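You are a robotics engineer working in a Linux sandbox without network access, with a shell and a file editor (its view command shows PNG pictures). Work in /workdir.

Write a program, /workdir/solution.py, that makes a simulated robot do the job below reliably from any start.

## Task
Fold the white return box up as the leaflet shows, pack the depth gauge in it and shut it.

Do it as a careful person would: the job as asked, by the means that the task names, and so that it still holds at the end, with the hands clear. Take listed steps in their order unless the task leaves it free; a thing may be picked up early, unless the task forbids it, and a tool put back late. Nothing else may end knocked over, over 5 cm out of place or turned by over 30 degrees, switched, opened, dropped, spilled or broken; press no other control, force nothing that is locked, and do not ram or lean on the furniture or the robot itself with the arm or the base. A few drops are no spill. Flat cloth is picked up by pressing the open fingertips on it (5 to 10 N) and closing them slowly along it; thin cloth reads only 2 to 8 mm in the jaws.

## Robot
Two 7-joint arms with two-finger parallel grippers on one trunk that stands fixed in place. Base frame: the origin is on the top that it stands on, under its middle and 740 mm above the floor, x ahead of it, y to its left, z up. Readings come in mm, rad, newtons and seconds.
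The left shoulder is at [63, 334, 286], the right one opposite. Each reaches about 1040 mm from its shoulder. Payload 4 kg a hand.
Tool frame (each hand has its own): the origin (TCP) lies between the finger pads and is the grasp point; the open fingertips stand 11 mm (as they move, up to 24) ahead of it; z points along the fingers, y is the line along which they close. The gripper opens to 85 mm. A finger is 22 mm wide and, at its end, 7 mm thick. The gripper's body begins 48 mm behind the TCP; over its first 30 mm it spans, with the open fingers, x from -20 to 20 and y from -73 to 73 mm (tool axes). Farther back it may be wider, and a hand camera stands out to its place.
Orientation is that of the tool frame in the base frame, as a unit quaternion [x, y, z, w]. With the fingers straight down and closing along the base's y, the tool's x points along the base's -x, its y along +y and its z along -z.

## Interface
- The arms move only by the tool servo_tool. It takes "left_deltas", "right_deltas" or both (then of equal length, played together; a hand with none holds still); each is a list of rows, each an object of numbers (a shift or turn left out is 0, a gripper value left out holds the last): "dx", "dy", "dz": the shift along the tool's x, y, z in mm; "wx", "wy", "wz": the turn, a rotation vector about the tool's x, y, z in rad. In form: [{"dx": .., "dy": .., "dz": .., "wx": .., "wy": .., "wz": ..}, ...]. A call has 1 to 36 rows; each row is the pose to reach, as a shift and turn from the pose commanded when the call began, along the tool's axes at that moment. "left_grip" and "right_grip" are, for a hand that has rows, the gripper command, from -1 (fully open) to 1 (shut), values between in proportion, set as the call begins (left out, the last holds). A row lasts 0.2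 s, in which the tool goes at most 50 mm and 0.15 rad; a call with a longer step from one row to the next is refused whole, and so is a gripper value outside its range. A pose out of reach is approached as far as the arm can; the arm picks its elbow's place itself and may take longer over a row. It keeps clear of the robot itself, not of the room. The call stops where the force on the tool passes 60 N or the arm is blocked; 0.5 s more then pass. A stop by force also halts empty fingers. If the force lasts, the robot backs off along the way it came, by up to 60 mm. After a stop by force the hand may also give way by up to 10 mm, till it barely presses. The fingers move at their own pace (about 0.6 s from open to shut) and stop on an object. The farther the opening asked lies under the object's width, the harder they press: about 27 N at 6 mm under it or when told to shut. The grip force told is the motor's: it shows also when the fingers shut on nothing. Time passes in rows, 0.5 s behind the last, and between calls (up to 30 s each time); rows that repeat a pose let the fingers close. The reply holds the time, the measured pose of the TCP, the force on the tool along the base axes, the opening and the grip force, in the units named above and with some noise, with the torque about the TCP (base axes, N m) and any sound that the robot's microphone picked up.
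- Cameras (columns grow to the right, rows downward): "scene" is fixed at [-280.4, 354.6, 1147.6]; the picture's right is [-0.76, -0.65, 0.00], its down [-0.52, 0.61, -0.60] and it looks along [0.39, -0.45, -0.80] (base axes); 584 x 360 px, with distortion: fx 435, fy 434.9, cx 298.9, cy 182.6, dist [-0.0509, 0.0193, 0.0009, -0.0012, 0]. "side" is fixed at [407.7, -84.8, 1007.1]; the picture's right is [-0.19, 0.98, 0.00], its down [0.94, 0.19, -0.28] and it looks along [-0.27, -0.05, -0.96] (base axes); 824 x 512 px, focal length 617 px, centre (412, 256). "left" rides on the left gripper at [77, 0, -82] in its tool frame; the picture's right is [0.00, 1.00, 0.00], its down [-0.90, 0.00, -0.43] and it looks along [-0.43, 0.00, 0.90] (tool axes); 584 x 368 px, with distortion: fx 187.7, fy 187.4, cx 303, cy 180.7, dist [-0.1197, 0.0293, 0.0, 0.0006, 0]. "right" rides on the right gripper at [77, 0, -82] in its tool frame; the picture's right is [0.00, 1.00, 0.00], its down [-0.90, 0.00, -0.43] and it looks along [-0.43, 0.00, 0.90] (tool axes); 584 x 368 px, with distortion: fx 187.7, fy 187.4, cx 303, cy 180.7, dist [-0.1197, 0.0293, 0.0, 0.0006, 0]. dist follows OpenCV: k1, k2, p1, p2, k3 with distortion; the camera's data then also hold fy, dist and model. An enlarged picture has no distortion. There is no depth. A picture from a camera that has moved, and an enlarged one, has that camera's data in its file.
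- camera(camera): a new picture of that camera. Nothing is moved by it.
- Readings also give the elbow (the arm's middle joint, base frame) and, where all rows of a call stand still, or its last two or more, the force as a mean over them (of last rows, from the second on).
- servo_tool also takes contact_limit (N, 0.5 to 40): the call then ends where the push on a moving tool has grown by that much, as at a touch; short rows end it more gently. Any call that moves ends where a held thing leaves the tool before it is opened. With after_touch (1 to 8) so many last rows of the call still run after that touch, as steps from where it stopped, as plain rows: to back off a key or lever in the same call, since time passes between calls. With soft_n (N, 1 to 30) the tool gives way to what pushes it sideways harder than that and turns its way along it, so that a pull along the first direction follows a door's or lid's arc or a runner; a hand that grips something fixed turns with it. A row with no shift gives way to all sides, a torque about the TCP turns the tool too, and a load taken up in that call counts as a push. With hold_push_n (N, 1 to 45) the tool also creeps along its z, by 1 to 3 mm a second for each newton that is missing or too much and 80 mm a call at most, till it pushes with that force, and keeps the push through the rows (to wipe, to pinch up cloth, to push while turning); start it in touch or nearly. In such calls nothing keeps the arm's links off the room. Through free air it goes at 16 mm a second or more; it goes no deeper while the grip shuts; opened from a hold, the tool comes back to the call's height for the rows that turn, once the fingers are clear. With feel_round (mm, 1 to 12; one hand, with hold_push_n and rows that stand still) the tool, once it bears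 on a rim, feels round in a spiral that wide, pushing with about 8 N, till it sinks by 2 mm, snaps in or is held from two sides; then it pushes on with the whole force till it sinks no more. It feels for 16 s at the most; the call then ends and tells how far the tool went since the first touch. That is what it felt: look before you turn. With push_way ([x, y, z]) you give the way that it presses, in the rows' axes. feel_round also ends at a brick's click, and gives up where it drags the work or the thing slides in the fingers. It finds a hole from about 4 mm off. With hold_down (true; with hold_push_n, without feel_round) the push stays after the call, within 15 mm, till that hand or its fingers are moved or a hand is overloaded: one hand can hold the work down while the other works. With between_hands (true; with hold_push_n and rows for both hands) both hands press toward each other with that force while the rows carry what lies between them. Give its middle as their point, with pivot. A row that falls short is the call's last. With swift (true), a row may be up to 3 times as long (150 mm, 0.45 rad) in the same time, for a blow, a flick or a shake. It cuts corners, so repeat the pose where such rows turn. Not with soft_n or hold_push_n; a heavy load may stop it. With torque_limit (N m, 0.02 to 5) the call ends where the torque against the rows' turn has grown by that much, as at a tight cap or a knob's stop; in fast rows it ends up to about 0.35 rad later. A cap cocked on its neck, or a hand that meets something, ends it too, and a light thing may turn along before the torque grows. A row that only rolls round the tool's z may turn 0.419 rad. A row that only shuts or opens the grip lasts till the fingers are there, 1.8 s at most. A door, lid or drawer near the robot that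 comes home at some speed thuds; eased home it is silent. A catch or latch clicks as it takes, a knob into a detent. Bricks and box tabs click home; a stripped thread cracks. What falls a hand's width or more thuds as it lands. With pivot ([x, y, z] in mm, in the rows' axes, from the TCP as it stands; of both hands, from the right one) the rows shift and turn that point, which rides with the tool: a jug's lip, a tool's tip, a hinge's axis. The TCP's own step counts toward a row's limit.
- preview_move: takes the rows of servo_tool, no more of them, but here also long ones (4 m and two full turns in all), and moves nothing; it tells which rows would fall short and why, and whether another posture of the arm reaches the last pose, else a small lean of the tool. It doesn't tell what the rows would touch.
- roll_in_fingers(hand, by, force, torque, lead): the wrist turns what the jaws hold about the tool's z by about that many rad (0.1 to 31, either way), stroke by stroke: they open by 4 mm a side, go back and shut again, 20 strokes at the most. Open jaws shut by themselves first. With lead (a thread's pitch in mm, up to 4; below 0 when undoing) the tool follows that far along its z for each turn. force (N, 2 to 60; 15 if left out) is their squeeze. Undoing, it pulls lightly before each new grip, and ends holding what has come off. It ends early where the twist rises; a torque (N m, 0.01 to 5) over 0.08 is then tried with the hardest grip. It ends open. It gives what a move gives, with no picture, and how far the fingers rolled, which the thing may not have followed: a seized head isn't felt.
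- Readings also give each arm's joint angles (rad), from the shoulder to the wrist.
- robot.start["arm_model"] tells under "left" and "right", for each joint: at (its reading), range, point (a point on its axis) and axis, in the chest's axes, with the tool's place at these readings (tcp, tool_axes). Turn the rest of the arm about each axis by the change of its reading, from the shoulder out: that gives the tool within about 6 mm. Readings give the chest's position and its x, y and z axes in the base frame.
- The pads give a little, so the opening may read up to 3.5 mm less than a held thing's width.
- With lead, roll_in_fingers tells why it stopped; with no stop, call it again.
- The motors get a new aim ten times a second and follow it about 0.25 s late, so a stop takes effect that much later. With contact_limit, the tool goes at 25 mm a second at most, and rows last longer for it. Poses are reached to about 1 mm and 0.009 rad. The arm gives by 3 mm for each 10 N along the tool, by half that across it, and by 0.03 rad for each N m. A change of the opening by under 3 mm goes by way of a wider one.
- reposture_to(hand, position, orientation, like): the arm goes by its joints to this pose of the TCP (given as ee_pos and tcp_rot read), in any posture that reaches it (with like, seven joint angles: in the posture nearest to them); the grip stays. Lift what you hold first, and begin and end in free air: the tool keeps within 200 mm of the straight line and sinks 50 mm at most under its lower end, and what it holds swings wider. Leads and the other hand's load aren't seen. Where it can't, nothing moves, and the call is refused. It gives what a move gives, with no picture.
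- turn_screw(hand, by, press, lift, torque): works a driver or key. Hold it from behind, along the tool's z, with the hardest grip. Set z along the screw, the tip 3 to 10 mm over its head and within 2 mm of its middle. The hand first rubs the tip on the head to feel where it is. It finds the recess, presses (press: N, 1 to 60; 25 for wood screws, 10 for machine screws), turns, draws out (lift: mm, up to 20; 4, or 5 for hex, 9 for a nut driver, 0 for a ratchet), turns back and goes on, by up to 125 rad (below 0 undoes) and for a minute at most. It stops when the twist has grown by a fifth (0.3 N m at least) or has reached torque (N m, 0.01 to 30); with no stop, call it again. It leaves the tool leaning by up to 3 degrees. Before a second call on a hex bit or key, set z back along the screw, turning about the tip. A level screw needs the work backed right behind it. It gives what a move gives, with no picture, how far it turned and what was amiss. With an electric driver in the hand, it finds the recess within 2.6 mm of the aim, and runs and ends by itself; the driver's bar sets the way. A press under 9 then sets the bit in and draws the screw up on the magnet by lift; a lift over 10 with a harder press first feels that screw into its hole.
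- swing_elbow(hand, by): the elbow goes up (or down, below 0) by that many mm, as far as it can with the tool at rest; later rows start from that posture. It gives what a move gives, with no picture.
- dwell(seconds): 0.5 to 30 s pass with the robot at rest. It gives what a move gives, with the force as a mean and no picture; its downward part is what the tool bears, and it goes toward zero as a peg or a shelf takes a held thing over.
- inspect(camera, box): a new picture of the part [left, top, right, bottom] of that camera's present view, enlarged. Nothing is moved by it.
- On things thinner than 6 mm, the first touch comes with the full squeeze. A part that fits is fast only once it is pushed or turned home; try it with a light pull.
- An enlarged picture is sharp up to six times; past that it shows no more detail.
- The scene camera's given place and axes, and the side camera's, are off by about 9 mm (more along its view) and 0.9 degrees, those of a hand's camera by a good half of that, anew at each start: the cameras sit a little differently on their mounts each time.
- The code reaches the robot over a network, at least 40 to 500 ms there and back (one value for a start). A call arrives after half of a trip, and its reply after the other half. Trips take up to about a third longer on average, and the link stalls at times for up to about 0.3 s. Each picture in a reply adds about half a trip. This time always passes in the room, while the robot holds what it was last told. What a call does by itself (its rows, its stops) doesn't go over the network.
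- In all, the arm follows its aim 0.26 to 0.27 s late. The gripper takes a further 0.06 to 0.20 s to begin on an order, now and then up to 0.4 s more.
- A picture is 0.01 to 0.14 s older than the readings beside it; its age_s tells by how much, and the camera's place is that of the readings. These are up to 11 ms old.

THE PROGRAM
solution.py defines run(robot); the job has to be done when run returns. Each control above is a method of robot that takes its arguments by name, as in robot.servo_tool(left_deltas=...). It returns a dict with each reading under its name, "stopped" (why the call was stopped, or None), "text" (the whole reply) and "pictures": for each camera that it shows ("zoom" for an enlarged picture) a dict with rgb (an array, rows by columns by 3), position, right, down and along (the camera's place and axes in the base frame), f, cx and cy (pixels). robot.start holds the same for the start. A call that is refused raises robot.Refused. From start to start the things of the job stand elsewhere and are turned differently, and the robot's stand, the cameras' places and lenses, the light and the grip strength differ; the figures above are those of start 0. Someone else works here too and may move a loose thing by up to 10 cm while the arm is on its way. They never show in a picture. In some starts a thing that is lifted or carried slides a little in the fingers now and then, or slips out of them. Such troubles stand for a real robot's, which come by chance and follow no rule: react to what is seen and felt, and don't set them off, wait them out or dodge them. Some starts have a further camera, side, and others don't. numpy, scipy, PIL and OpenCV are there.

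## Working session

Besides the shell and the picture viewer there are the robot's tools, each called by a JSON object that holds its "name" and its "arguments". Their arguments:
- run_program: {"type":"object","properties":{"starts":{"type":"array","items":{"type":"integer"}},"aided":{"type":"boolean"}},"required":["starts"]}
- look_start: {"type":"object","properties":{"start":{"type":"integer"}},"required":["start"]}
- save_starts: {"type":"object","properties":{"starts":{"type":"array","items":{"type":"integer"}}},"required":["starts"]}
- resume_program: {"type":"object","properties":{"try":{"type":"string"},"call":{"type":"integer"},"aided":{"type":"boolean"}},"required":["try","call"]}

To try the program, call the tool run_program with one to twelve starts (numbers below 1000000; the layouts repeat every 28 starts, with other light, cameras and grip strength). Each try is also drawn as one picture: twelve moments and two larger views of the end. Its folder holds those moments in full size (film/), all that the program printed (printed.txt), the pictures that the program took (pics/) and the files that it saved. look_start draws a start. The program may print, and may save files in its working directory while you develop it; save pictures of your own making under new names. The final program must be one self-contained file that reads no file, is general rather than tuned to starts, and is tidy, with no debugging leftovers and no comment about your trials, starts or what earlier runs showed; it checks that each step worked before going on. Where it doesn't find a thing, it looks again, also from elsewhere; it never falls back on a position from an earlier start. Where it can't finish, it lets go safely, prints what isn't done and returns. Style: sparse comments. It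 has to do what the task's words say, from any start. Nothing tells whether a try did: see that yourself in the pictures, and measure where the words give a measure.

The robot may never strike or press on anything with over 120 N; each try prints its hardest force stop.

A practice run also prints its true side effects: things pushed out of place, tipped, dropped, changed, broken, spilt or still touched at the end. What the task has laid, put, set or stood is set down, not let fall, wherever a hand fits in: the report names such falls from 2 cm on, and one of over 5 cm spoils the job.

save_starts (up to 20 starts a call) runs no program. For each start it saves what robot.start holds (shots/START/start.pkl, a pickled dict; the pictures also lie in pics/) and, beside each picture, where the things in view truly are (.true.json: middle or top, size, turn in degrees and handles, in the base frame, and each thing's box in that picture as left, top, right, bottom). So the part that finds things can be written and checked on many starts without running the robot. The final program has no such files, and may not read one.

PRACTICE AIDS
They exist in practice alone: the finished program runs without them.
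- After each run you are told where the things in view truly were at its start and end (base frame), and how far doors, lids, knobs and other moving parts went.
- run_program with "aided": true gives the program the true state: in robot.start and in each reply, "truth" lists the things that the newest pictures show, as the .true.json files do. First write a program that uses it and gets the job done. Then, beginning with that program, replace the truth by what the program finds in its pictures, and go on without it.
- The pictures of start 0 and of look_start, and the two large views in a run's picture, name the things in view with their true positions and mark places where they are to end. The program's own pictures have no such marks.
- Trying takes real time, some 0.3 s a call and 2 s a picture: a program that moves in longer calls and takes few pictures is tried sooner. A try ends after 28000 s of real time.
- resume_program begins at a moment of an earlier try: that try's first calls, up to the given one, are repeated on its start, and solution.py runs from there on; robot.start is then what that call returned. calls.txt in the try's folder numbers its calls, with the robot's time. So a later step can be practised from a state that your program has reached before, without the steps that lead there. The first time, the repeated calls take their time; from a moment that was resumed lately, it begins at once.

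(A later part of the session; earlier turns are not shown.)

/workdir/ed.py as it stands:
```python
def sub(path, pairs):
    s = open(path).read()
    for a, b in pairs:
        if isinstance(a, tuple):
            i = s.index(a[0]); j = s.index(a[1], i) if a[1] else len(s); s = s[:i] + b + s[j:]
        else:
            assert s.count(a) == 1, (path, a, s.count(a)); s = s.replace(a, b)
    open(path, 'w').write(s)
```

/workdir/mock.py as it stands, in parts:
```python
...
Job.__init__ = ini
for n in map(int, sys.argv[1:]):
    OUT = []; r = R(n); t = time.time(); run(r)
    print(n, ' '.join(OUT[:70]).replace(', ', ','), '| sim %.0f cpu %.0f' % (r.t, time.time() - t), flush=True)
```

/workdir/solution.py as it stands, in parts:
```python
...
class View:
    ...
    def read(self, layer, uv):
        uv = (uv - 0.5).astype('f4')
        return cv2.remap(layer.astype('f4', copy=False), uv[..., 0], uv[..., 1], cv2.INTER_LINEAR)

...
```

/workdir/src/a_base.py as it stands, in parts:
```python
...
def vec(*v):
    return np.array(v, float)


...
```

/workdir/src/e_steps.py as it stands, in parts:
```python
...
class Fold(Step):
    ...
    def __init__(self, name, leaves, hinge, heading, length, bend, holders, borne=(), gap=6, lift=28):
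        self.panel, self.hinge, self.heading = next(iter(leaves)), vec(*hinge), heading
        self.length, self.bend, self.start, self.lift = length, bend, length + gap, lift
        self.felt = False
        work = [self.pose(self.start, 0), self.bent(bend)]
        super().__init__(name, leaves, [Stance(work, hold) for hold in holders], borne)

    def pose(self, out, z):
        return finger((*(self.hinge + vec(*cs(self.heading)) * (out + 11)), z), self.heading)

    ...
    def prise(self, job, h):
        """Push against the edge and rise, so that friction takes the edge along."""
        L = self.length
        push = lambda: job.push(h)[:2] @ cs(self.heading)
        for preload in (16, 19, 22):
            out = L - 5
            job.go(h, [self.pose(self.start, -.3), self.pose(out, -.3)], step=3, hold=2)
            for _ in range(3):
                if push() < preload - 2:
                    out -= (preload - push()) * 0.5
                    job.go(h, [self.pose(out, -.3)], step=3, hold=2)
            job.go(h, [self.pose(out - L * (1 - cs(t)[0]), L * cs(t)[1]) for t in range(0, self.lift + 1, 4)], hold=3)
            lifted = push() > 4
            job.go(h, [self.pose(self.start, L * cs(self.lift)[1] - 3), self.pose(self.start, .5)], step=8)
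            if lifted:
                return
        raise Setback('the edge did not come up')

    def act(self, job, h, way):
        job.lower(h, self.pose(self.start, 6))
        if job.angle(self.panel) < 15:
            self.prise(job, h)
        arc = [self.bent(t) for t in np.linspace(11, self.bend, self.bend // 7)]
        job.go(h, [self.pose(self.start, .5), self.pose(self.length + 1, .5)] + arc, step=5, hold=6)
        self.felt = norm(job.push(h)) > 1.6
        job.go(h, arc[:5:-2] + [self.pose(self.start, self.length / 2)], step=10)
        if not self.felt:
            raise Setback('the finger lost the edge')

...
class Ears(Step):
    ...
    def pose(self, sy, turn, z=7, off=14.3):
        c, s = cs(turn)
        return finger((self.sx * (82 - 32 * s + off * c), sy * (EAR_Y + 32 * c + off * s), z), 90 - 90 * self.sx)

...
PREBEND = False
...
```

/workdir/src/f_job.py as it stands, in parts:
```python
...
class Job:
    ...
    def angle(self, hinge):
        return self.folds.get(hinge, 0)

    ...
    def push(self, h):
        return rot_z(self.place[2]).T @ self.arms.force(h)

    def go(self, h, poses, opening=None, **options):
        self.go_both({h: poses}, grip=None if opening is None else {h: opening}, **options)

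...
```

```bash
cd /workdir && cat > /tmp/p2.py <<'EOF'
from ed import sub
sub('src/e_steps.py', [
('''        """Push against the edge and rise, so that friction takes the edge along."""''', '''        """Push against the edge and rise, so that friction takes the edge along; an edge that is up gives way."""'''),
('''                    job.go(h, [self.pose(out, -.3)], step=3, hold=2)
''', '''                    job.go(h, [self.pose(out, -.3)], step=3, hold=2)
            if push() < 7:
                return
'''),
('''        if job.angle(self.panel) < 15:
            self.prise(job, h)
''', '''        self.prise(job, h)
'''),
("self.panel, self.hinge, self.heading = next(iter(leaves)), vec(*hinge), heading", "self.hinge, self.heading = vec(*hinge), heading"),
])
sub('mock.py', [("for n in map(int, sys.argv[1:]):\n", "for n in map(int, sys.argv[1:]):\n    PREBEND = n in (0, 20)\n")])
EOF
python3 /tmp/p2.py; grep -n 'self.panel\b' src/*.py; (OMP_NUM_THREADS=1 timeout 500 python3 mock.py 0 20 > /tmp/m1.txt 2>&1 &  OMP_NUM_THREADS=1 timeout 500 python3 mock.py 2 15 > /tmp/m2.txt 2>&1; wait); cat /tmp/m1.txt /tmp/m2.txt | cut -c1-900
```

```text
The box is folded, packed and shut.
0 G[250,-500,90] >[320,20,0] 0l 1l 2l 3l 4r 5r 6r 7r 8l 9l 10l 11l 12r G[320,15,180] 13l 14l | sim 725 cpu 37
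The box is folded, packed and shut.
20 G[600,700,180] >[460,100,120] 0l 1r 2r 3l 4l 5l 6l 7r 8l 9r >[440,140,100] 10r 11r 12l G[445,141,100] 13r 14r | sim 710 cpu 47
The box is folded, packed and shut.
2 G[600,300,360] >[300,-20,20] 0l 1r 2l 3r 4r 5r 6r 7l G[400,550,360] >[440,140,80] 8r >[400,220,210] 9r 10r 11r 12l G[398,224,390] 13r 14r | sim 775 cpu 52
The box is folded, packed and shut.
15 0l >[200,-40,-260] 1l (r pillar10@64,172,215 -20 travel) (r pillar10@64,172,215 -20 pick_gauge) (r pillar11@64,172,110 -20 pick_gauge) (r pillar11@64,172,52 -20 pick_gauge) (r pillar11@64,172,22 -20 pick_gauge) (r pillar11@64,172,34 -20 bear) G[50,-600,-180] >[140,-160,-360] 2l >[160,0,-270] >[140,160,-180] 3r >[100,180,-260] >[80,160,-270] 4r 5r >[120,140,-280] 6r >[160,40,-190] >[160,0,-200] 7l (r pillar12@114,-56,215 -30 travel) >[140,100,-80] >[160,20,10] >[160,0,20] 8r (l pillar12@74,119,215 -20 travel) >[80,180,100] 9l (l pillar12@12,69,223 -40 travel) >[160,40,40] >[160,80,-30] 10l (l pillar11@11,87,234 -30 travel) >[140,160,-80] 11r 12r G[135,159,-80] >[140,140,-110] >[180,80,-190] 13l 14r | sim 1154 cpu 84
```

```bash
cd /workdir && cat mk.sh && bash mk.sh && wc -l solution.py src/*.py && python3 -c "import ast;ast.parse(open('solution.py').read())"
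```

```text
cd /workdir; cat src/[a-f]_*.py src/z_debug.py > solution.py; echo "CHEAT = ${1:-False}" >> solution.py; python3 -c "import solution"; date
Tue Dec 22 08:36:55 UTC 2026
  1805 solution.py
   275 src/a_base.py
   100 src/b_card.py
   301 src/c_eyes.py
   249 src/d_plan.py
   396 src/e_steps.py
   381 src/f_job.py
   102 src/z_debug.py
  3609 total
```

```bash
cd /workdir && cat src/a_base.py src/b_card.py
```

```text
"""Fold the white return box, pack the depth gauge in it and shut it.

Lengths are mm, angles degrees, forces N. The box frame has its origin under the middle of the
floor panel, X toward the right side and Y toward the lid.
"""
import itertools
import re
from contextlib import suppress

import cv2
import numpy as np
from scipy import ndimage
from scipy.spatial.transform import Rotation

HANDS = ('left', 'right')
OTHER = {'left': 'right', 'right': 'left'}
OUTWARD = {'left': 1, 'right': -1}


class Setback(Exception):
    """A step did not work and may be tried again."""


class GiveUp(Exception):
    """The job cannot be finished."""


# ---------------------------------------------------------------- geometry

def vec(*v):
    return np.array(v, float)


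def norm(v):
    return np.sqrt(np.einsum('...i,...i->...', v, v))


def unit(v):
    return v / np.maximum(norm(v), 1e-9)[..., None]


def cs(deg):
    return np.cos(np.radians(deg)), np.sin(np.radians(deg))


def wrap(deg):
    return (deg + 180) % 360 - 180


def bearing(v):
    return np.degrees(np.arctan2(v[..., 1], v[..., 0]))


def rot(v):
    return Rotation.from_rotvec(v).as_matrix()


def rot_log(R):
    return Rotation.from_matrix(R).as_rotvec()


def rot_z(deg):
    c, s = cs(np.asarray(deg, float))
    o = np.zeros_like(c)
    return np.stack([c, -s, o, s, c, o, o, o, o + 1], -1).reshape(c.shape + (3, 3))


def tool(heading, lean=(0, 0)):
    """Fingers down, the camera toward heading, the hand leaning toward +x and +y by lean."""
    z = unit(vec(-np.tan(np.radians(lean[0])), -np.tan(np.radians(lean[1])), -1))
    x = vec(*cs(heading), 0)
    x = unit(x - z * (x @ z))
    return np.stack([x, np.cross(z, x), z], 1)


def finger_reach(opening):
    return 24.1 - 55 * (1 - np.sqrt(1 - ((opening / 2 - 5) / 57.15) ** 2))


def tip_at(point, R, offset=(0, 0, 24)):
    """The tool pose that puts the given point of the fingers on point."""
    return np.asarray(point, float) - R @ vec(*offset), R


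def finger(point, heading, lean=(0, 0)):
    return tip_at(point, tool(heading, lean))


def raised(pose, dz):
    return pose[0] + vec(0, 0, dz), pose[1]


def above(pose, z):
    return raised(pose, max(0, z - pose[0][2]))


def stacked(poses):
    return np.array([p for p, _ in poses]), np.array([R for _, R in poses])


def place_points(place, points):
    return points @ np.swapaxes(rot_z(place[..., 2]), -1, -2) + (place * vec(1, 1, 0))[..., None, :]


def place_pose(place, pose):
    """A pose in the box frame, seen from the base; place is (x, y, yaw), or an array of them."""
    B = rot_z(place[..., 2])
    return B @ pose[0] + place * vec(1, 1, 0), B @ pose[1]


def box_pose(place, pose):
    B = rot_z(place[2]).T
    return B @ (pose[0] - place * vec(1, 1, 0)), B @ pose[1]


# ---------------------------------------------------------------- arms

UPPER_ARM, FOREARM, WRIST = 420.8, 314.3, 309.5
HAND_BALLS = vec((0, 0, 5, 20), (0, 42, -45, 30), (0, -42, -45, 30), (0, 0, -100, 45), (77, 0, -90, 33),
                 (-55, 0, -115, 28), (0, 0, -170, 45), (0, 0, -240, 45), (0, 0, -WRIST, 52))
ELBOW_PLAY = vec(*[0] * 9, 5, 12, 20, 25, 20, 12, 5, 0)
FOOT, MAST = 47, 22
FOOT_HEIGHTS = vec(110, 340, 340)


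class Arms:
    def __init__(self, robot):
        self.robot = robot
        self.state = robot.start
        chest = vec(*robot.start['chest position'])
        self.shoulder = {}
        for h in HANDS:
            points = robot.start['arm_model'][h]['point']
            self.shoulder[h] = chest + vec(*points[0][:2], points[1][2])
        self.feet = vec((0, 0), *(s[:2] for s in self.shoulder.values()))
        self.aim = {h: self.pose(h) for h in HANDS}
        self.opening = {h: 85 for h in HANDS}
        self.barred = {h: [] for h in HANDS}
        self.heard = ''

    def note(self, reply):
        if 'left_ee_pos' in reply:
            self.state = reply
        return reply

    def pose(self, h):
        return vec(*self.state[h + '_ee_pos']), Rotation.from_quat(self.state[h + '_tcp_rot']).as_matrix()

    def force(self, h):
        return vec(*self.state.get(h + '_mean force', self.state[h + '_contact_force']))

    def gap(self, h):
        return self.state[h + '_opening']

    def dwell(self, seconds):
        self.note(self.robot.dwell(seconds=seconds))

    def deltas(self, h, poses):
        p0, R0 = self.aim[h]
        return [dict(zip(('dx', 'dy', 'dz', 'wx', 'wy', 'wz'), map(float, (*R0.T @ (p - p0), *rot_log(R0.T @ R)))))
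                for p, R in poses]

    def move(self, paths, step=45, turn=0.14, hold=0, grip=None, laden=False, **options):
        """Play the hands' lists of poses together; raises Setback where they are stopped or fall short."""
        count = max(map(len, paths.values()))
        paths = {h: [self.aim[h]] + p + p[-1:] * (count - len(p)) for h, p in paths.items()}
        rows = {h: [] for h in paths}
        for i in range(count):
            legs = {h: (p[i + 1][0] - p[i][0], rot_log(p[i][1].T @ p[i + 1][1])) for h, p in paths.items()}
            n = int(np.ceil(max(max(norm(d) / step, norm(w) / turn, 1e-3) for d, w in legs.values())))
            for h, (d, w) in legs.items():
                rows[h] += [(paths[h][i][0] + d * k / n, paths[h][i][1] @ rot(w * k / n)) for k in range(1, n + 1)]
        for h in rows:
            rows[h] += rows[h][-1:] * hold
        self.opening.update(grip or {})
        total = len(next(iter(rows.values())))
        for part in np.array_split(np.arange(total), -(-total // 36)):
            args = dict(options)
            for h in rows:
                args[h + '_deltas'] = self.deltas(h, [rows[h][k] for k in part])
                args[h + '_grip'] = float(np.clip(1 - self.opening[h] / 42.5, -1, 1))
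            reply = self.note(self.robot.servo_tool(**args))
            self.heard += reply.get('heard') or ''
            self.aim.update({h: rows[h][part[-1]] for h in rows})
            if reply['stopped'] or 'out of reach' in reply['text']:
                wanted, rest = dict(self.aim), re.search(r'row (\d+).*left the tool', reply['stopped'] or '')
                self.settle(*HANDS)
                for h in re.findall(r'(left|right) hand out of reach', reply['text']):
                    self.barred[h].append(self.balls(h, *self.aim[h])[0][:9, :2])
                if laden or not rest:
                    raise Setback(reply['stopped'] or 'a pose was out of reach')
                # Card that slips from between the fingers ends a call too, and relaxes both arms.
                rest = {h: rows[h][part[0] + int(rest[1]):] or rows[h][-1:] for h in rows}
                return self.move({h: rest.get(h, [wanted[h]]) for h in HANDS}, step, turn, 2, **options)

    def settle(self, *hands):
        """In free air, take the measured pose as the commanded one."""
        for h in hands:
            self.aim[h] = self.pose(h)

    def balls(self, h, p, R):
        """Spheres (centres, radii) that cover the hand and the arm, with the elbow up."""
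        hand = p[..., None, :] + HAND_BALLS[:, :3] @ np.swapaxes(R, -1, -2)
        S, wrist = self.shoulder[h], hand[..., -1, :]
        span = np.clip(norm(wrist - S), 150, 730)[..., None]
        u = unit(wrist - S)
        along = (UPPER_ARM ** 2 - FOREARM ** 2 + span ** 2) / (2 * span)
        elbow = S + u * along + unit(vec(0, 0, 1) - u * u[..., 2:]) * np.sqrt(np.maximum(UPPER_ARM ** 2 - along ** 2, 0))
        links = [wrist + (elbow - wrist) * t for t in (.25, .5, .75, 1)] + [elbow + (S - elbow) * t for t in (.25, .5, .75, 1)]
        return np.concatenate([hand, np.stack(links, -2)], -2), np.r_[HAND_BALLS[:, 3], [50] * 8]

    def drift(self, h):
        return self.balls(h, *self.pose(h))[0][12] - self.state[h + '_elbow']

    def twisted(self, h):
        """Whether the arm has left its plain posture, for which all reaches are worked out."""
        joints = self.state[h + '_joint angles']
        return norm(self.drift(h)) > 140 or abs(joints[2]) > 1.5 or abs(joints[4]) > 2.3

    def lift_elbow(self, h):
        """The elbow drifts aside as the arm works; put it back on top."""
        drift = self.drift(h)
        if norm(drift) > 45 and drift[2] > 2:
            with suppress(self.robot.Refused):
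                self.note(self.robot.swing_elbow(hand=h, by=float(drift[2] + 3)))
            self.settle(h)

    def roll(self, h, p, R):
        """The camera's heading round the tool, counted from the way the arm reaches out."""
        x, z = R[..., 0], R[..., 2]
        level = x - (z - vec(0, 0, 1)) * x[..., 2:] / (z[..., 2:] - 1)
        return wrap(bearing(level) - bearing(p - z * WRIST - self.shoulder[h]))

    def ease(self, h, p, R, centres, radii):
        """How far (about mm) a pose is from the arm's limits and the robot's own feet."""
        wrist, elbow = centres[..., 8, :], centres[..., 12, :]
        span = norm(wrist - self.shoulder[h])
        bend = np.degrees(np.arccos(np.clip(np.sum(unit(wrist - elbow) * R[..., 2], -1), -1, 1)))
        beside = norm(centres[..., :13, None, :2] - self.feet) - [0, *(25 * (g != h) for g in HANDS)]
        feet = np.maximum(beside - FOOT, centres[..., :13, None, 2] - FOOT_HEIGHTS).min(-1)
        pillars = np.minimum(feet, beside[..., 0] - MAST) - radii[:13] - 8
        return np.min([span - 252, 710 - span, 2.5 * (113 - bend), 1.5 * (172 - abs(self.roll(h, p, R))), pillars.min(-1)], 0)

    def apart(self, poses, skip=0):
        """The clearance between the two arms; skip leaves out so many spheres of both hands."""
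        (a, ra), (b, rb) = (self.balls(h, *poses[h]) for h in HANDS)
        gaps = norm(a[..., :, None, :] - b[..., None, :, :]) - (ra + ELBOW_PLAY)[:, None] - rb - ELBOW_PLAY
        gaps[..., :skip, :skip] = 1e3
        return gaps.min((-1, -2))

    def swing(self, h, start, goal, count, bulge=0):
        """Poses along an arc round the shoulder that never rolls the wrist through its stop."""
        S, ends = self.shoulder[h], []
        for p, R in (start, goal):
            lean = np.cross(vec(0, 0, -1), R[:, 2])
            lean = unit(lean) * np.arcsin(min(1, norm(lean)))
            heading = bearing(rot(-lean) @ R[:, 0])
            out = bearing(p - R[:, 2] * WRIST - S)
            ends.append(vec(norm((p - S)[:2]), bearing(p - S), p[2], *lean[:2], out + wrap(heading - out)))
        poses = []
        for t in np.linspace(0, 1, count + 1)[1:]:
            r, a, z, lx, ly, heading = ends[0] + (ends[1] - ends[0]) * t
            poses.append((vec(*(S[:2] + (r + bulge * np.sin(np.pi * t)) * vec(*cs(a))), z), rot(vec(lx, ly, 0)) @ tool(heading)))
        return poses

    def straighten(self, h, pose):
        """Take the pose in the plain posture with the elbow up."""
        side = -OUTWARD[h]
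        out, roll = np.radians(bearing(pose[0] - self.shoulder[h])), np.radians(self.roll(h, *pose))
        try:
            self.note(self.robot.reposture_to(hand=h, position=pose[0].tolist(), like=[side * out, .2, 0, 1.5, 0, 1.4, side * roll],
                                              orientation=Rotation.from_matrix(pose[1]).as_quat().tolist()))
        except self.robot.Refused:
            self.move({h: self.swing(h, self.aim[h], pose, 8)}, hold=2)
        self.settle(h)


# ---------------------------------------------------------------- the card

CARD = 3.0
HALF_X, HALF_Y, WALL = 81.5, 61.5, 39.0
EAR_Y, TOP_Y, INNER_Y, INNER_END = 58.2, 100.5, 107.4, 145.5
LID_Y, FLAP_Y, WING_X, WING = 101.0, 213.7, 77.2, 30.5
BACK = LID_Y - HALF_Y
SIDES = {-1: 'left', 1: 'right'}
GAUGE = vec(92, 52, 19)
SQUARE = 96  # no hinge stays bent farther than this


def panels():
    """name: (parent, outline when flat); the first edge of an outline is its hinge."""
    def across(*half):
        return [(-half[0][0], half[0][1]), *half, *[(-x, y) for x, y in half[:0:-1]]]

    table = {
        'floor': (None, across((HALF_X, -HALF_Y), (HALF_X, HALF_Y))),
        'front': ('floor', across((HALF_X, -HALF_Y), (HALF_X, -TOP_Y))),
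        'top': ('front', across((79.5, -TOP_Y), (79.5, -INNER_Y))),
        'inner': ('top', across((79.5, -INNER_Y), (76, -INNER_END))),
        'back': ('floor', across((HALF_X, HALF_Y), (HALF_X, LID_Y))),
        'lid': ('back', across((WING_X, LID_Y), (WING_X, FLAP_Y))),
        'flap': ('lid', across((72.5, FLAP_Y), (61, 244.7))),
    }
    right = {
        'side': ('floor', [(HALF_X, -EAR_Y), (HALF_X, EAR_Y), (120.5, EAR_Y), (120.5, -EAR_Y)]),
        'front ear': ('side', [(84, -EAR_Y), (119, -EAR_Y), (119, -89), (108.7, -108.8), (84, -108.8)]),
        'back ear': ('side', [(84, EAR_Y), (119, EAR_Y), (119, 85), (108.7, 105.3), (84, 105.3)]),
        'wing': ('lid', [(WING_X, 107), (WING_X, 208), (107.7, 196.3), (107.7, 142.5), (100.5, 125), (88, 112)]),
    }
    for sx, side in SIDES.items():
        for name, (parent, outline) in right.items():
            table[f'{side} {name}'] = (f'{side} side' if parent == 'side' else parent, [(sx * x, y) for x, y in outline])
    return {name: (parent, vec(*outline)) for name, (parent, outline) in table.items()}


class Card:
    """The blank as hinged slabs, with points along their rims to match with pictures."""

    def __init__(self):
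        self.panels = panels()
        self.names = list(self.panels)
        self.slabs, self.axes, rim = [], [], []
        for i, (name, (parent, outline)) in enumerate(self.panels.items()):
            ends = np.roll(outline, -1, 0)
            ways = unit(ends - outline)
            out = ways[:, ::-1] * vec(1, -1)
            out *= np.sign(np.sum(out * (outline - outline.mean(0)), 1))[:, None]
            hinges = [o[:2] for n, (p, o) in self.panels.items() if p == name or (n == name and parent)]
            folded = [any(abs((h - a) @ o).max() < 0.1 for h in hinges) for a, o in zip(outline, out)]
            self.slabs.append((np.r_[np.c_[out, np.zeros(len(out))], [(0, 0, 1), (0, 0, -1)]],
                               np.r_[np.sum(out * outline, 1), CARD, 0], np.r_[folded, 1, 1]))
            self.axes.append(np.cross(vec(*-out[0], 0), vec(0, 0, 1)))
            for a, b, way in zip(outline, ends, ways):
                count = int(norm(b - a) / 6)
                rim += [(i, *(a + (b - a) * (k + .5) / count), z, *way, 0) for k in range(count) for z in (0, CARD)]
        rim = vec(*rim)
        self.owner, self.rim, self.ways = rim[:, 0].astype(int), rim[:, 1:4], rim[:, 4:]

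    def hanging_on(self, hinge):
        return [self.names.index(hinge)] + [i for n, (parent, _) in self.panels.items() if parent == hinge for i in self.hanging_on(n)]

    def frames(self, place, folds):
        """Each panel's turn and shift from the flat blank to the base frame."""
        done = {None: (rot_z(place[2]), vec(*place[:2], 0))}
        for (name, (parent, outline)), axis in zip(self.panels.items(), self.axes):
            R, t = done[parent]
            Q, hinge = rot(axis * np.radians(folds.get(name, 0))), vec(*outline[0], CARD / 2)
            done[name] = R @ Q, t + R @ (hinge - Q @ hinge)
        return np.array([done[n][0] for n in self.names]), np.array([done[n][1] for n in self.names])

    def rim_points(self, frames, pick):
        R, t = (f[self.owner[pick]] for f in frames)
        return np.einsum('nij,nj->ni', R, self.rim[pick]) + t, np.einsum('nij,nj->ni', R, self.ways[pick])

    def outline(self, place, folds):
        return self.rim_points(self.frames(place, folds), slice(None, None, 10))[0]

    def shadow(self, place, folds):
        """Points on the table under the card."""
        patch = ground(place, (280, 280), 8)
        return patch[np.isfinite(self.cast(self.frames(place, folds), vec(*place[:2], 5000), patch)[0])]

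    def cast(self, frames, eye, targets):
        """Along rays from the eye: the share of the way to the first panel, and whether it is white there."""
        rays = np.ascontiguousarray((targets - eye).reshape(-1, 3).T, 'f4')
        depth, white = np.full(rays.shape[1], np.inf), np.zeros(rays.shape[1])
        for (normals, offsets, colour), R, t in zip(self.slabs, *frames):
            normals = normals @ R.T
            rate = normals.astype('f4') @ rays
            reach = (offsets + normals @ (t - eye)).astype('f4')[:, None] / np.where(rate == 0, 1e-9, rate)
            entries = np.where(rate < 0, reach, -np.inf)
            entry = entries.max(0)
            hit = (entry < np.where(rate >= 0, reach, np.inf).min(0)) & (entry > 0) & (entry < depth)
            depth[hit], white[hit] = entry[hit], colour[entries[:, hit].argmax(0)]
        return depth.reshape(targets.shape[:-1]), white.reshape(targets.shape[:-1])
```

{"name": "run_program", "arguments": {"starts": [4,9,25,20,7,27,17,11,16,3,6,8], "aided": true}}

```text
start 4: the program ran to its end; ended at 1540 s after 549 calls; force stops 1, the hardest at 66 N; side effects: none; picture: runs/075_start4/film.png
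truly, at the start (base frame, mm): white return box middle [253.0, -36.0, 2.0], turned 101.0 degrees; depth gauge middle [195.0, 183.0, 10.0], turned 16.0 degrees; white return box inside top [251.0, -36.0, 3.0], turned 101.0 degrees; white return box left front ear middle [353.0, -119.0, 2.0], turned to -0.0 degrees (shut 90.0, open 0.0); white return box inner wall middle [377.0, -11.0, 2.0], turned to -0.0 degrees (shut 90.0, open 0.0); white return box wall top middle [355.0, -15.0, 2.0], turned to -0.0 degrees (shut 90.0, open 0.0); white return box front wall middle [332.0, -20.0, 2.0], turned to -0.0 degrees (shut 90.0, open 0.0); white return box left side middle [273.0, -135.0, 2.0], turned to 0.0 degrees (shut 90.0, open 0.0); white return box right front ear middle [314.0, 79.0, 2.0], turned to -0.0 degrees (shut 90.0, open 0.0); white return box left back ear middle [194.0, -151.0, 2.0], turned to 0.0 degrees (shut 90.0, open 0.0); white return box back wall middle [173.0, -52.0, 2.0], turned to -0.0 degrees (shut 90.0, open 0.0); white return box right side middle [233.0, 63.0, 2.0], turned to 0.0 degrees (shut 90.0, open 0.0); white return box left lid wing middle [114.0, -157.0, 2.0], turned to 0.0 degrees (shut 90.0, open 0.0); white return box right back ear middle [154.0, 47.0, 2.0], turned to 0.0 degrees (shut 90.0, open 0.0); white return box lid middle [99.0, -67.0, 2.0], turned to -0.0 degrees (shut 90.0, open 0.0)
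truly, at the end (base frame, mm): white return box middle [306.0, 143.0, 2.0], turned -16.0 degrees; depth gauge middle [311.0, 48.0, 10.0], turned -16.0 degrees; white return box inside top [306.0, 144.0, 3.0], turned -16.0 degrees; white return box lid flap middle [340.0, 261.0, 119.0], turned to 69.8 degrees (shut 90.0, open 0.0); white return box wall top middle [290.0, 87.0, 41.0], turned to 90.7 degrees (shut 90.0, open 0.0); white return box lid middle [339.0, 256.0, 56.0], turned to 72.2 degrees (shut 90.0, open 0.0); white return box right lid wing middle [426.0, 230.0, 58.0], turned to 7.6 degrees (shut 90.0, open 0.0); white return box left lid wing middle [251.0, 280.0, 58.0], turned to 7.5 degrees (shut 90.0, open 0.0); white return box inner wall middle [291.0, 90.0, 21.0], turned to 88.2 degrees (shut 90.0, open 0.0); white return box front wall middle [289.0, 83.0, 21.0], turned to 89.2 degrees (shut 90.0, open 0.0); white return box right side middle [384.0, 120.0, 21.0], turned to 90.6 degrees (shut 90.0, open 0.0); white return box left side middle [228.0, 165.0, 21.0], turned to 90.6 degrees (shut 90.0, open 0.0); white return box left back ear middle [266.0, 218.0, 21.0], turned to 81.0 degrees (shut 90.0, open 0.0); white return box right back ear middle [380.0, 186.0, 21.0], turned to 80.4 degrees (shut 90.0, open 0.0); white return box right front ear middle [345.0, 71.0, 21.0], turned to 89.5 degrees (shut 90.0, open 0.0); white return box left front ear middle [235.0, 102.0, 21.0], turned to 89.5 degrees (shut 90.0, open 0.0)
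truly, parts that move: white return box left front ear turns from 90 (shut) to 0 (open) degrees: -0 at the start, -67.1 to 147.1 on the way, 89.5 at the end; white return box inner wall turns from 90 (shut) to 0 (open) degrees: -0 at the start, -1.5 to 108.6 on the way, 88.2 at the end; white return box wall top turns from 90 (shut) to 0 (open) degrees: -0 at the start, -0 to 141.6 on the way, 90.7 at the end; white return box front wall turns from 90 (shut) to 0 (open) degrees: -0 at the start, -0.1 to 90.7 on the way, 89.2 at the end; white return box left side turns from 90 (shut) to 0 (open) degrees: 0 at the start, 0 to 157.6 on the way, 90.6 at the end; white return box right front ear turns from 90 (shut) to 0 (open) degrees: -0 at the start, -70.5 to 148 on the way, 89.5 at the end; white return box left back ear turns from 90 (shut) to 0 (open) degrees: 0 at the start, -67.1 to 148.6 on the way, 81 at the end; white return box back wall turns from 90 (shut) to 0 (open) degrees: -0 at the start, -1 to 5.1 on the way, 0 at the end
1   inn 95/98 top 94/81 fro 87/89 
  > 218,99,200 off 
7 LEFT WING t780 218,99,200 r3 r28
  L36   lw 55/57 
8 RIGHT WING t842 216,98,200 l2 r29
  L39   rw 56/57 
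9 FLAP t890 218,98,199 r5 r27
  L42  [-0.4 -1.6  0.2] fla 69/68 
  > 259,-79,180 off 
10 LID OFF THE TABLE t1004 259,-79,180 r4 r29
  L47   bac 0/0 lid 30/30 
  > 239,-59,310 off 
  > 280,21,350 off 
11 BACK WALL t1134 280,21,350 l1 r27
  L53n FAILED  
  L54   bac 20/-0 lid 37/59 
11 BACK WALL t1181 280,22,350 l1 r26
  L55 FAILED  bac 20/-0 lid 37/59 
  L56 FAILED  bac 20/-0 lid 37/59 
  L57   bac 23/-0 lid 41/59 
  L58n   bac 24/-0 lid 41/59 
  L59   bac 20/-1 lid 31/54 
11 BACK WALL t1266 281,23,350 l1 r26
   REACH ['left hand out of reach, approached as far as the arm can: row 1']
   elbow l 478 -> 478 1.2s
   REACH ['left hand out of reach, approached as far as the arm can: row 3 (row 3: joint 6, 7 at its end (1 is at the shoulder); short by 12.0 mm and 0.0 rad)']
   REACH ['left hand out of reach, approached as far as the arm can: row 1 (row 1: joint 6, 7 at its end (1 is at the shoulder); short by 35.0 mm and 0.0 rad)']
  L60   bac 19/-1 lid 31/54 
  L61n FAILED  bac 19/-1 lid 31/54 
   stop row 17 (left hand): the force on the tool passed its limit at 66 N (the reading -2,-1,6 -0,0,1 do act
back wall: stopped in row 17 (left hand): the force on the tool passed its limit at 66 N (the readings are from after the stop); the commanded pose is now the measured one
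  L62   bac 42/-1 lw 58/8 lid 32/76 rw 58/8 
12 DEPTH GAUGE t1340 288,66,-9 r0 r20
depth gauge: the gauge is not in the fingers
  L63   bac 47/1 lw 58/8 lid 33/76 rw 58/8 
12 DEPTH GAUGE t1385 287,65,-10 r0 r21
  L64n   bac 47/1 lw 58/8 lid 33/76 rw 58/8 
   stop row 5 (right hand): the force on the tool changed by as much as was asked; the  -0,0,1 -0,1,0 carry_gauge set_down
  gauge 255,-623,280 -> 286,61,350
  L65   bac 42/0 lw 58/8 lid 29/74 rw 58/8 
12 DEPTH GAUGE t1429 304,155,-10 l0 r5
depth gauge: the gauge is not in the fingers
  L66 FAILED [-4.2  8.5  5.8] bac 42/0 lw 58/8 lid 29/72 rw 58/8 
  L67 FAILED [-4.2  8.5  5.8] bac 42/0 lw 58/8 lid 29/72 rw 58/8 
  L68   bac 46/0 lw 58/8 lid 33/72 rw 58/8 
depth gauge: the gauge is not in the fingers
  L69 FAILED [ 1.3  3.1 -0.3] bac 46/0 lw 58/8 lid 33/72 rw 58/8 
  L70 FAILED [ 1.3  3.1 -0.3] bac 46/0 lw 58/8 lid 33/72 rw 58/8 
  L71   bac 46/0 lw 58/8 lid 33/72 rw 58/8 
Stopped: dev abort. Not done: depth gauge, wings, flap and lid.
real 2738 cpu 324 elbows 15 [102.4  65.2   1.7]

start 9: the program ran to its end; ended at 572 s after 191 calls; force stops 0; side effects: none; picture: runs/075_start9/film.png
truly, at the start (base frame, mm): white return box middle [170.0, -157.0, 2.0], turned 54.0 degrees; depth gauge middle [199.0, 141.0, 10.0], turned -130.0 degrees; white return box inside top [169.0, -156.0, 3.0], turned 54.0 degrees; white return box right front ear middle [296.0, -124.0, 2.0], turned to -0.0 degrees (shut 90.0, open 0.0); white return box inner wall middle [273.0, -231.0, 2.0], turned to 0.0 degrees (shut 90.0, open 0.0); white return box left front ear middle [178.0, -287.0, 2.0], turned to -0.0 degrees (shut 90.0, open 0.0); white return box wall top middle [254.0, -218.0, 2.0],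 turned to -0.0 degrees (shut 90.0, open 0.0); white return box right side middle [229.0, -75.0, 2.0], turned to 0.0 degrees (shut 90.0, open 0.0); white return box front wall middle [236.0, -205.0, 2.0], turned to -0.0 degrees (shut 90.0, open 0.0)
truly, at the end (base frame, mm): white return box middle [303.0, 154.0, 12.0], turned -176.0 degrees; depth gauge middle [202.0, -544.0, 10.0], turned 91.0 degrees; white return box inside top [304.0, 152.0, 14.0], turned -176.0 degrees; white return box left side middle [390.0, 159.0, 13.0], turned to 80.3 degrees (shut 90.0, open 0.0); white return box back wall middle [308.0, 73.0, 12.0], turned to -0.4 degrees (shut 90.0, open 0.0); white return box front wall middle [298.0, 235.0, 13.0], turned to 0.1 degrees (shut 90.0, open 0.0); white return box right side middle [210.0, 148.0, 15.0], turned to -58.7 degrees (shut 90.0, open 0.0); white return box wall top middle [297.0, 258.0, 13.0], turned to 0.0 degrees (shut 90.0, open 0.0); white return box left back ear middle [403.0, 81.0, 9.0], turned to -23.3 degrees (shut 90.0, open 0.0); white return box left front ear middle [394.0, 240.0, 10.0], turned to -23.3 degrees (shut 90.0, open 0.0); white return box right back ear middle [215.0, 68.0, 15.0], turned to 0.6 degrees (shut 90.0, open 0.0); white return box inner wall middle [296.0, 280.0, 13.0], turned to 0.0 degrees (shut 90.0, open 0.0); white return box right front ear middle [206.0, 230.0, 16.0], turned to 0.2 degrees (shut 90.0, open 0.0); white return box lid middle [312.0, -3.0, 10.0], turned to -0.4 degrees (shut 90.0, open 0.0); white return box right lid wing middle [224.0, -11.0, 30.0], turned to 1.2 degrees (shut 90.0, open 0.0); white return box left lid wing middle [402.0, 0.0, -9.0], turned to 0.6 degrees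 (shut 90.0, open 0.0)
truly, parts that move: white return box right front ear turns from 90 (shut) to 0 (open) degrees: -0 at the start, -0 to 0.6 on the way, 0.2 at the end; white return box inner wall turns from 90 (shut) to 0 (open) degrees: 0 at the start, 0 to 0 on the way, 0 at the end; white return box left front ear turns from 90 (shut) to 0 (open) degrees: -0 at the start, -37.6 to 0.1 on the way, -23.3 at the end; white return box wall top turns from 90 (shut) to 0 (open) degrees: -0 at the start, -0 to -0 on the way, 0 at the end; white return box right side turns from 90 (shut) to 0 (open) degrees: 0 at the start, -107.8 to 5.8 on the way, -58.7 at the end; white return box front wall turns from 90 (shut) to 0 (open) degrees: -0 at the start, -0 to 0.1 on the way, 0.1 at the end; white return box left side turns from 90 (shut) to 0 (open) degrees: 0 at the start, 0 to 149.4 on the way, 80.3 at the end; white return box back wall turns from 90 (shut) to 0 (open) degrees: -0 at the start, -0.4 to 0.3 on the way, -0.4 at the end
prebend True
   stop row 5 (right hand): the force on the tool changed by as much as was asked; the  -0,0,-0 0,-0,-0 carry_gauge set_down
  gauge 204,140,228 -> 200,-550,90
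  > 237,-13,109 off -3,-53,-31
   elbow r 121 -> 45 2.2s
  > 262,71,145 off 2,-69,-35
  > 309,123,169 off 29,-37,-21
  > 288,152,184 off 8,-8,-6
   elbow r 53 -> 48 1.3s
0 LEFT SIDE t300 288,153,184 l1 r15
  L12   ls 25/81 
1 RIGHT SIDE t354 285,151,184 r3 r17
right side: the finger lost the edge
  L15   rs 3/1 
1 RIGHT SIDE t416 288,152,184 r3 r14
  L18 FAILED [-14.3  -2.9   0.1] rs 0/-59 tilt 12
  L19 FAILED [-14.3  -2.9   0.1] rs 0/-59 tilt 12
  L20  [13.1 -0.9 -0.6] rfe -18/0 rs 10/-59 rbe -28/1 tilt 12
  L21 FAILED [13.1 -0.9 -0.6] rfe -28/0 rs 82/-59 rbe -28/1 tilt 12
  L22 FAILED [13.1 -0.9 -0.6] rfe -28/0 rs 82/-59 rbe -28/1 tilt 12
  L23 FAILED [13.1 -0.9 -0.6] rfe -28/0 rs 82/-59 rbe -28/1 tilt 12
  L24 FAILED [13.1 -0.9 -0.6] rfe -28/0 rs 82/-59 rbe -28/1 tilt 12
  L25 FAILED [13.1 -0.9 -0.6] rfe -28/0 rs 82/-59 rbe -28/1 tilt 12
Stopped: the box was lost from sight. Not done: left ears, right ears, crease of the top, front wall, inner wall, crease of the left wing, crease of the right wing, crease of the flap, lid off the table, back wall, depth gauge, wings, flap and lid.
real 999 cpu 127 elbows 7 [90.7 36.3  1.9]

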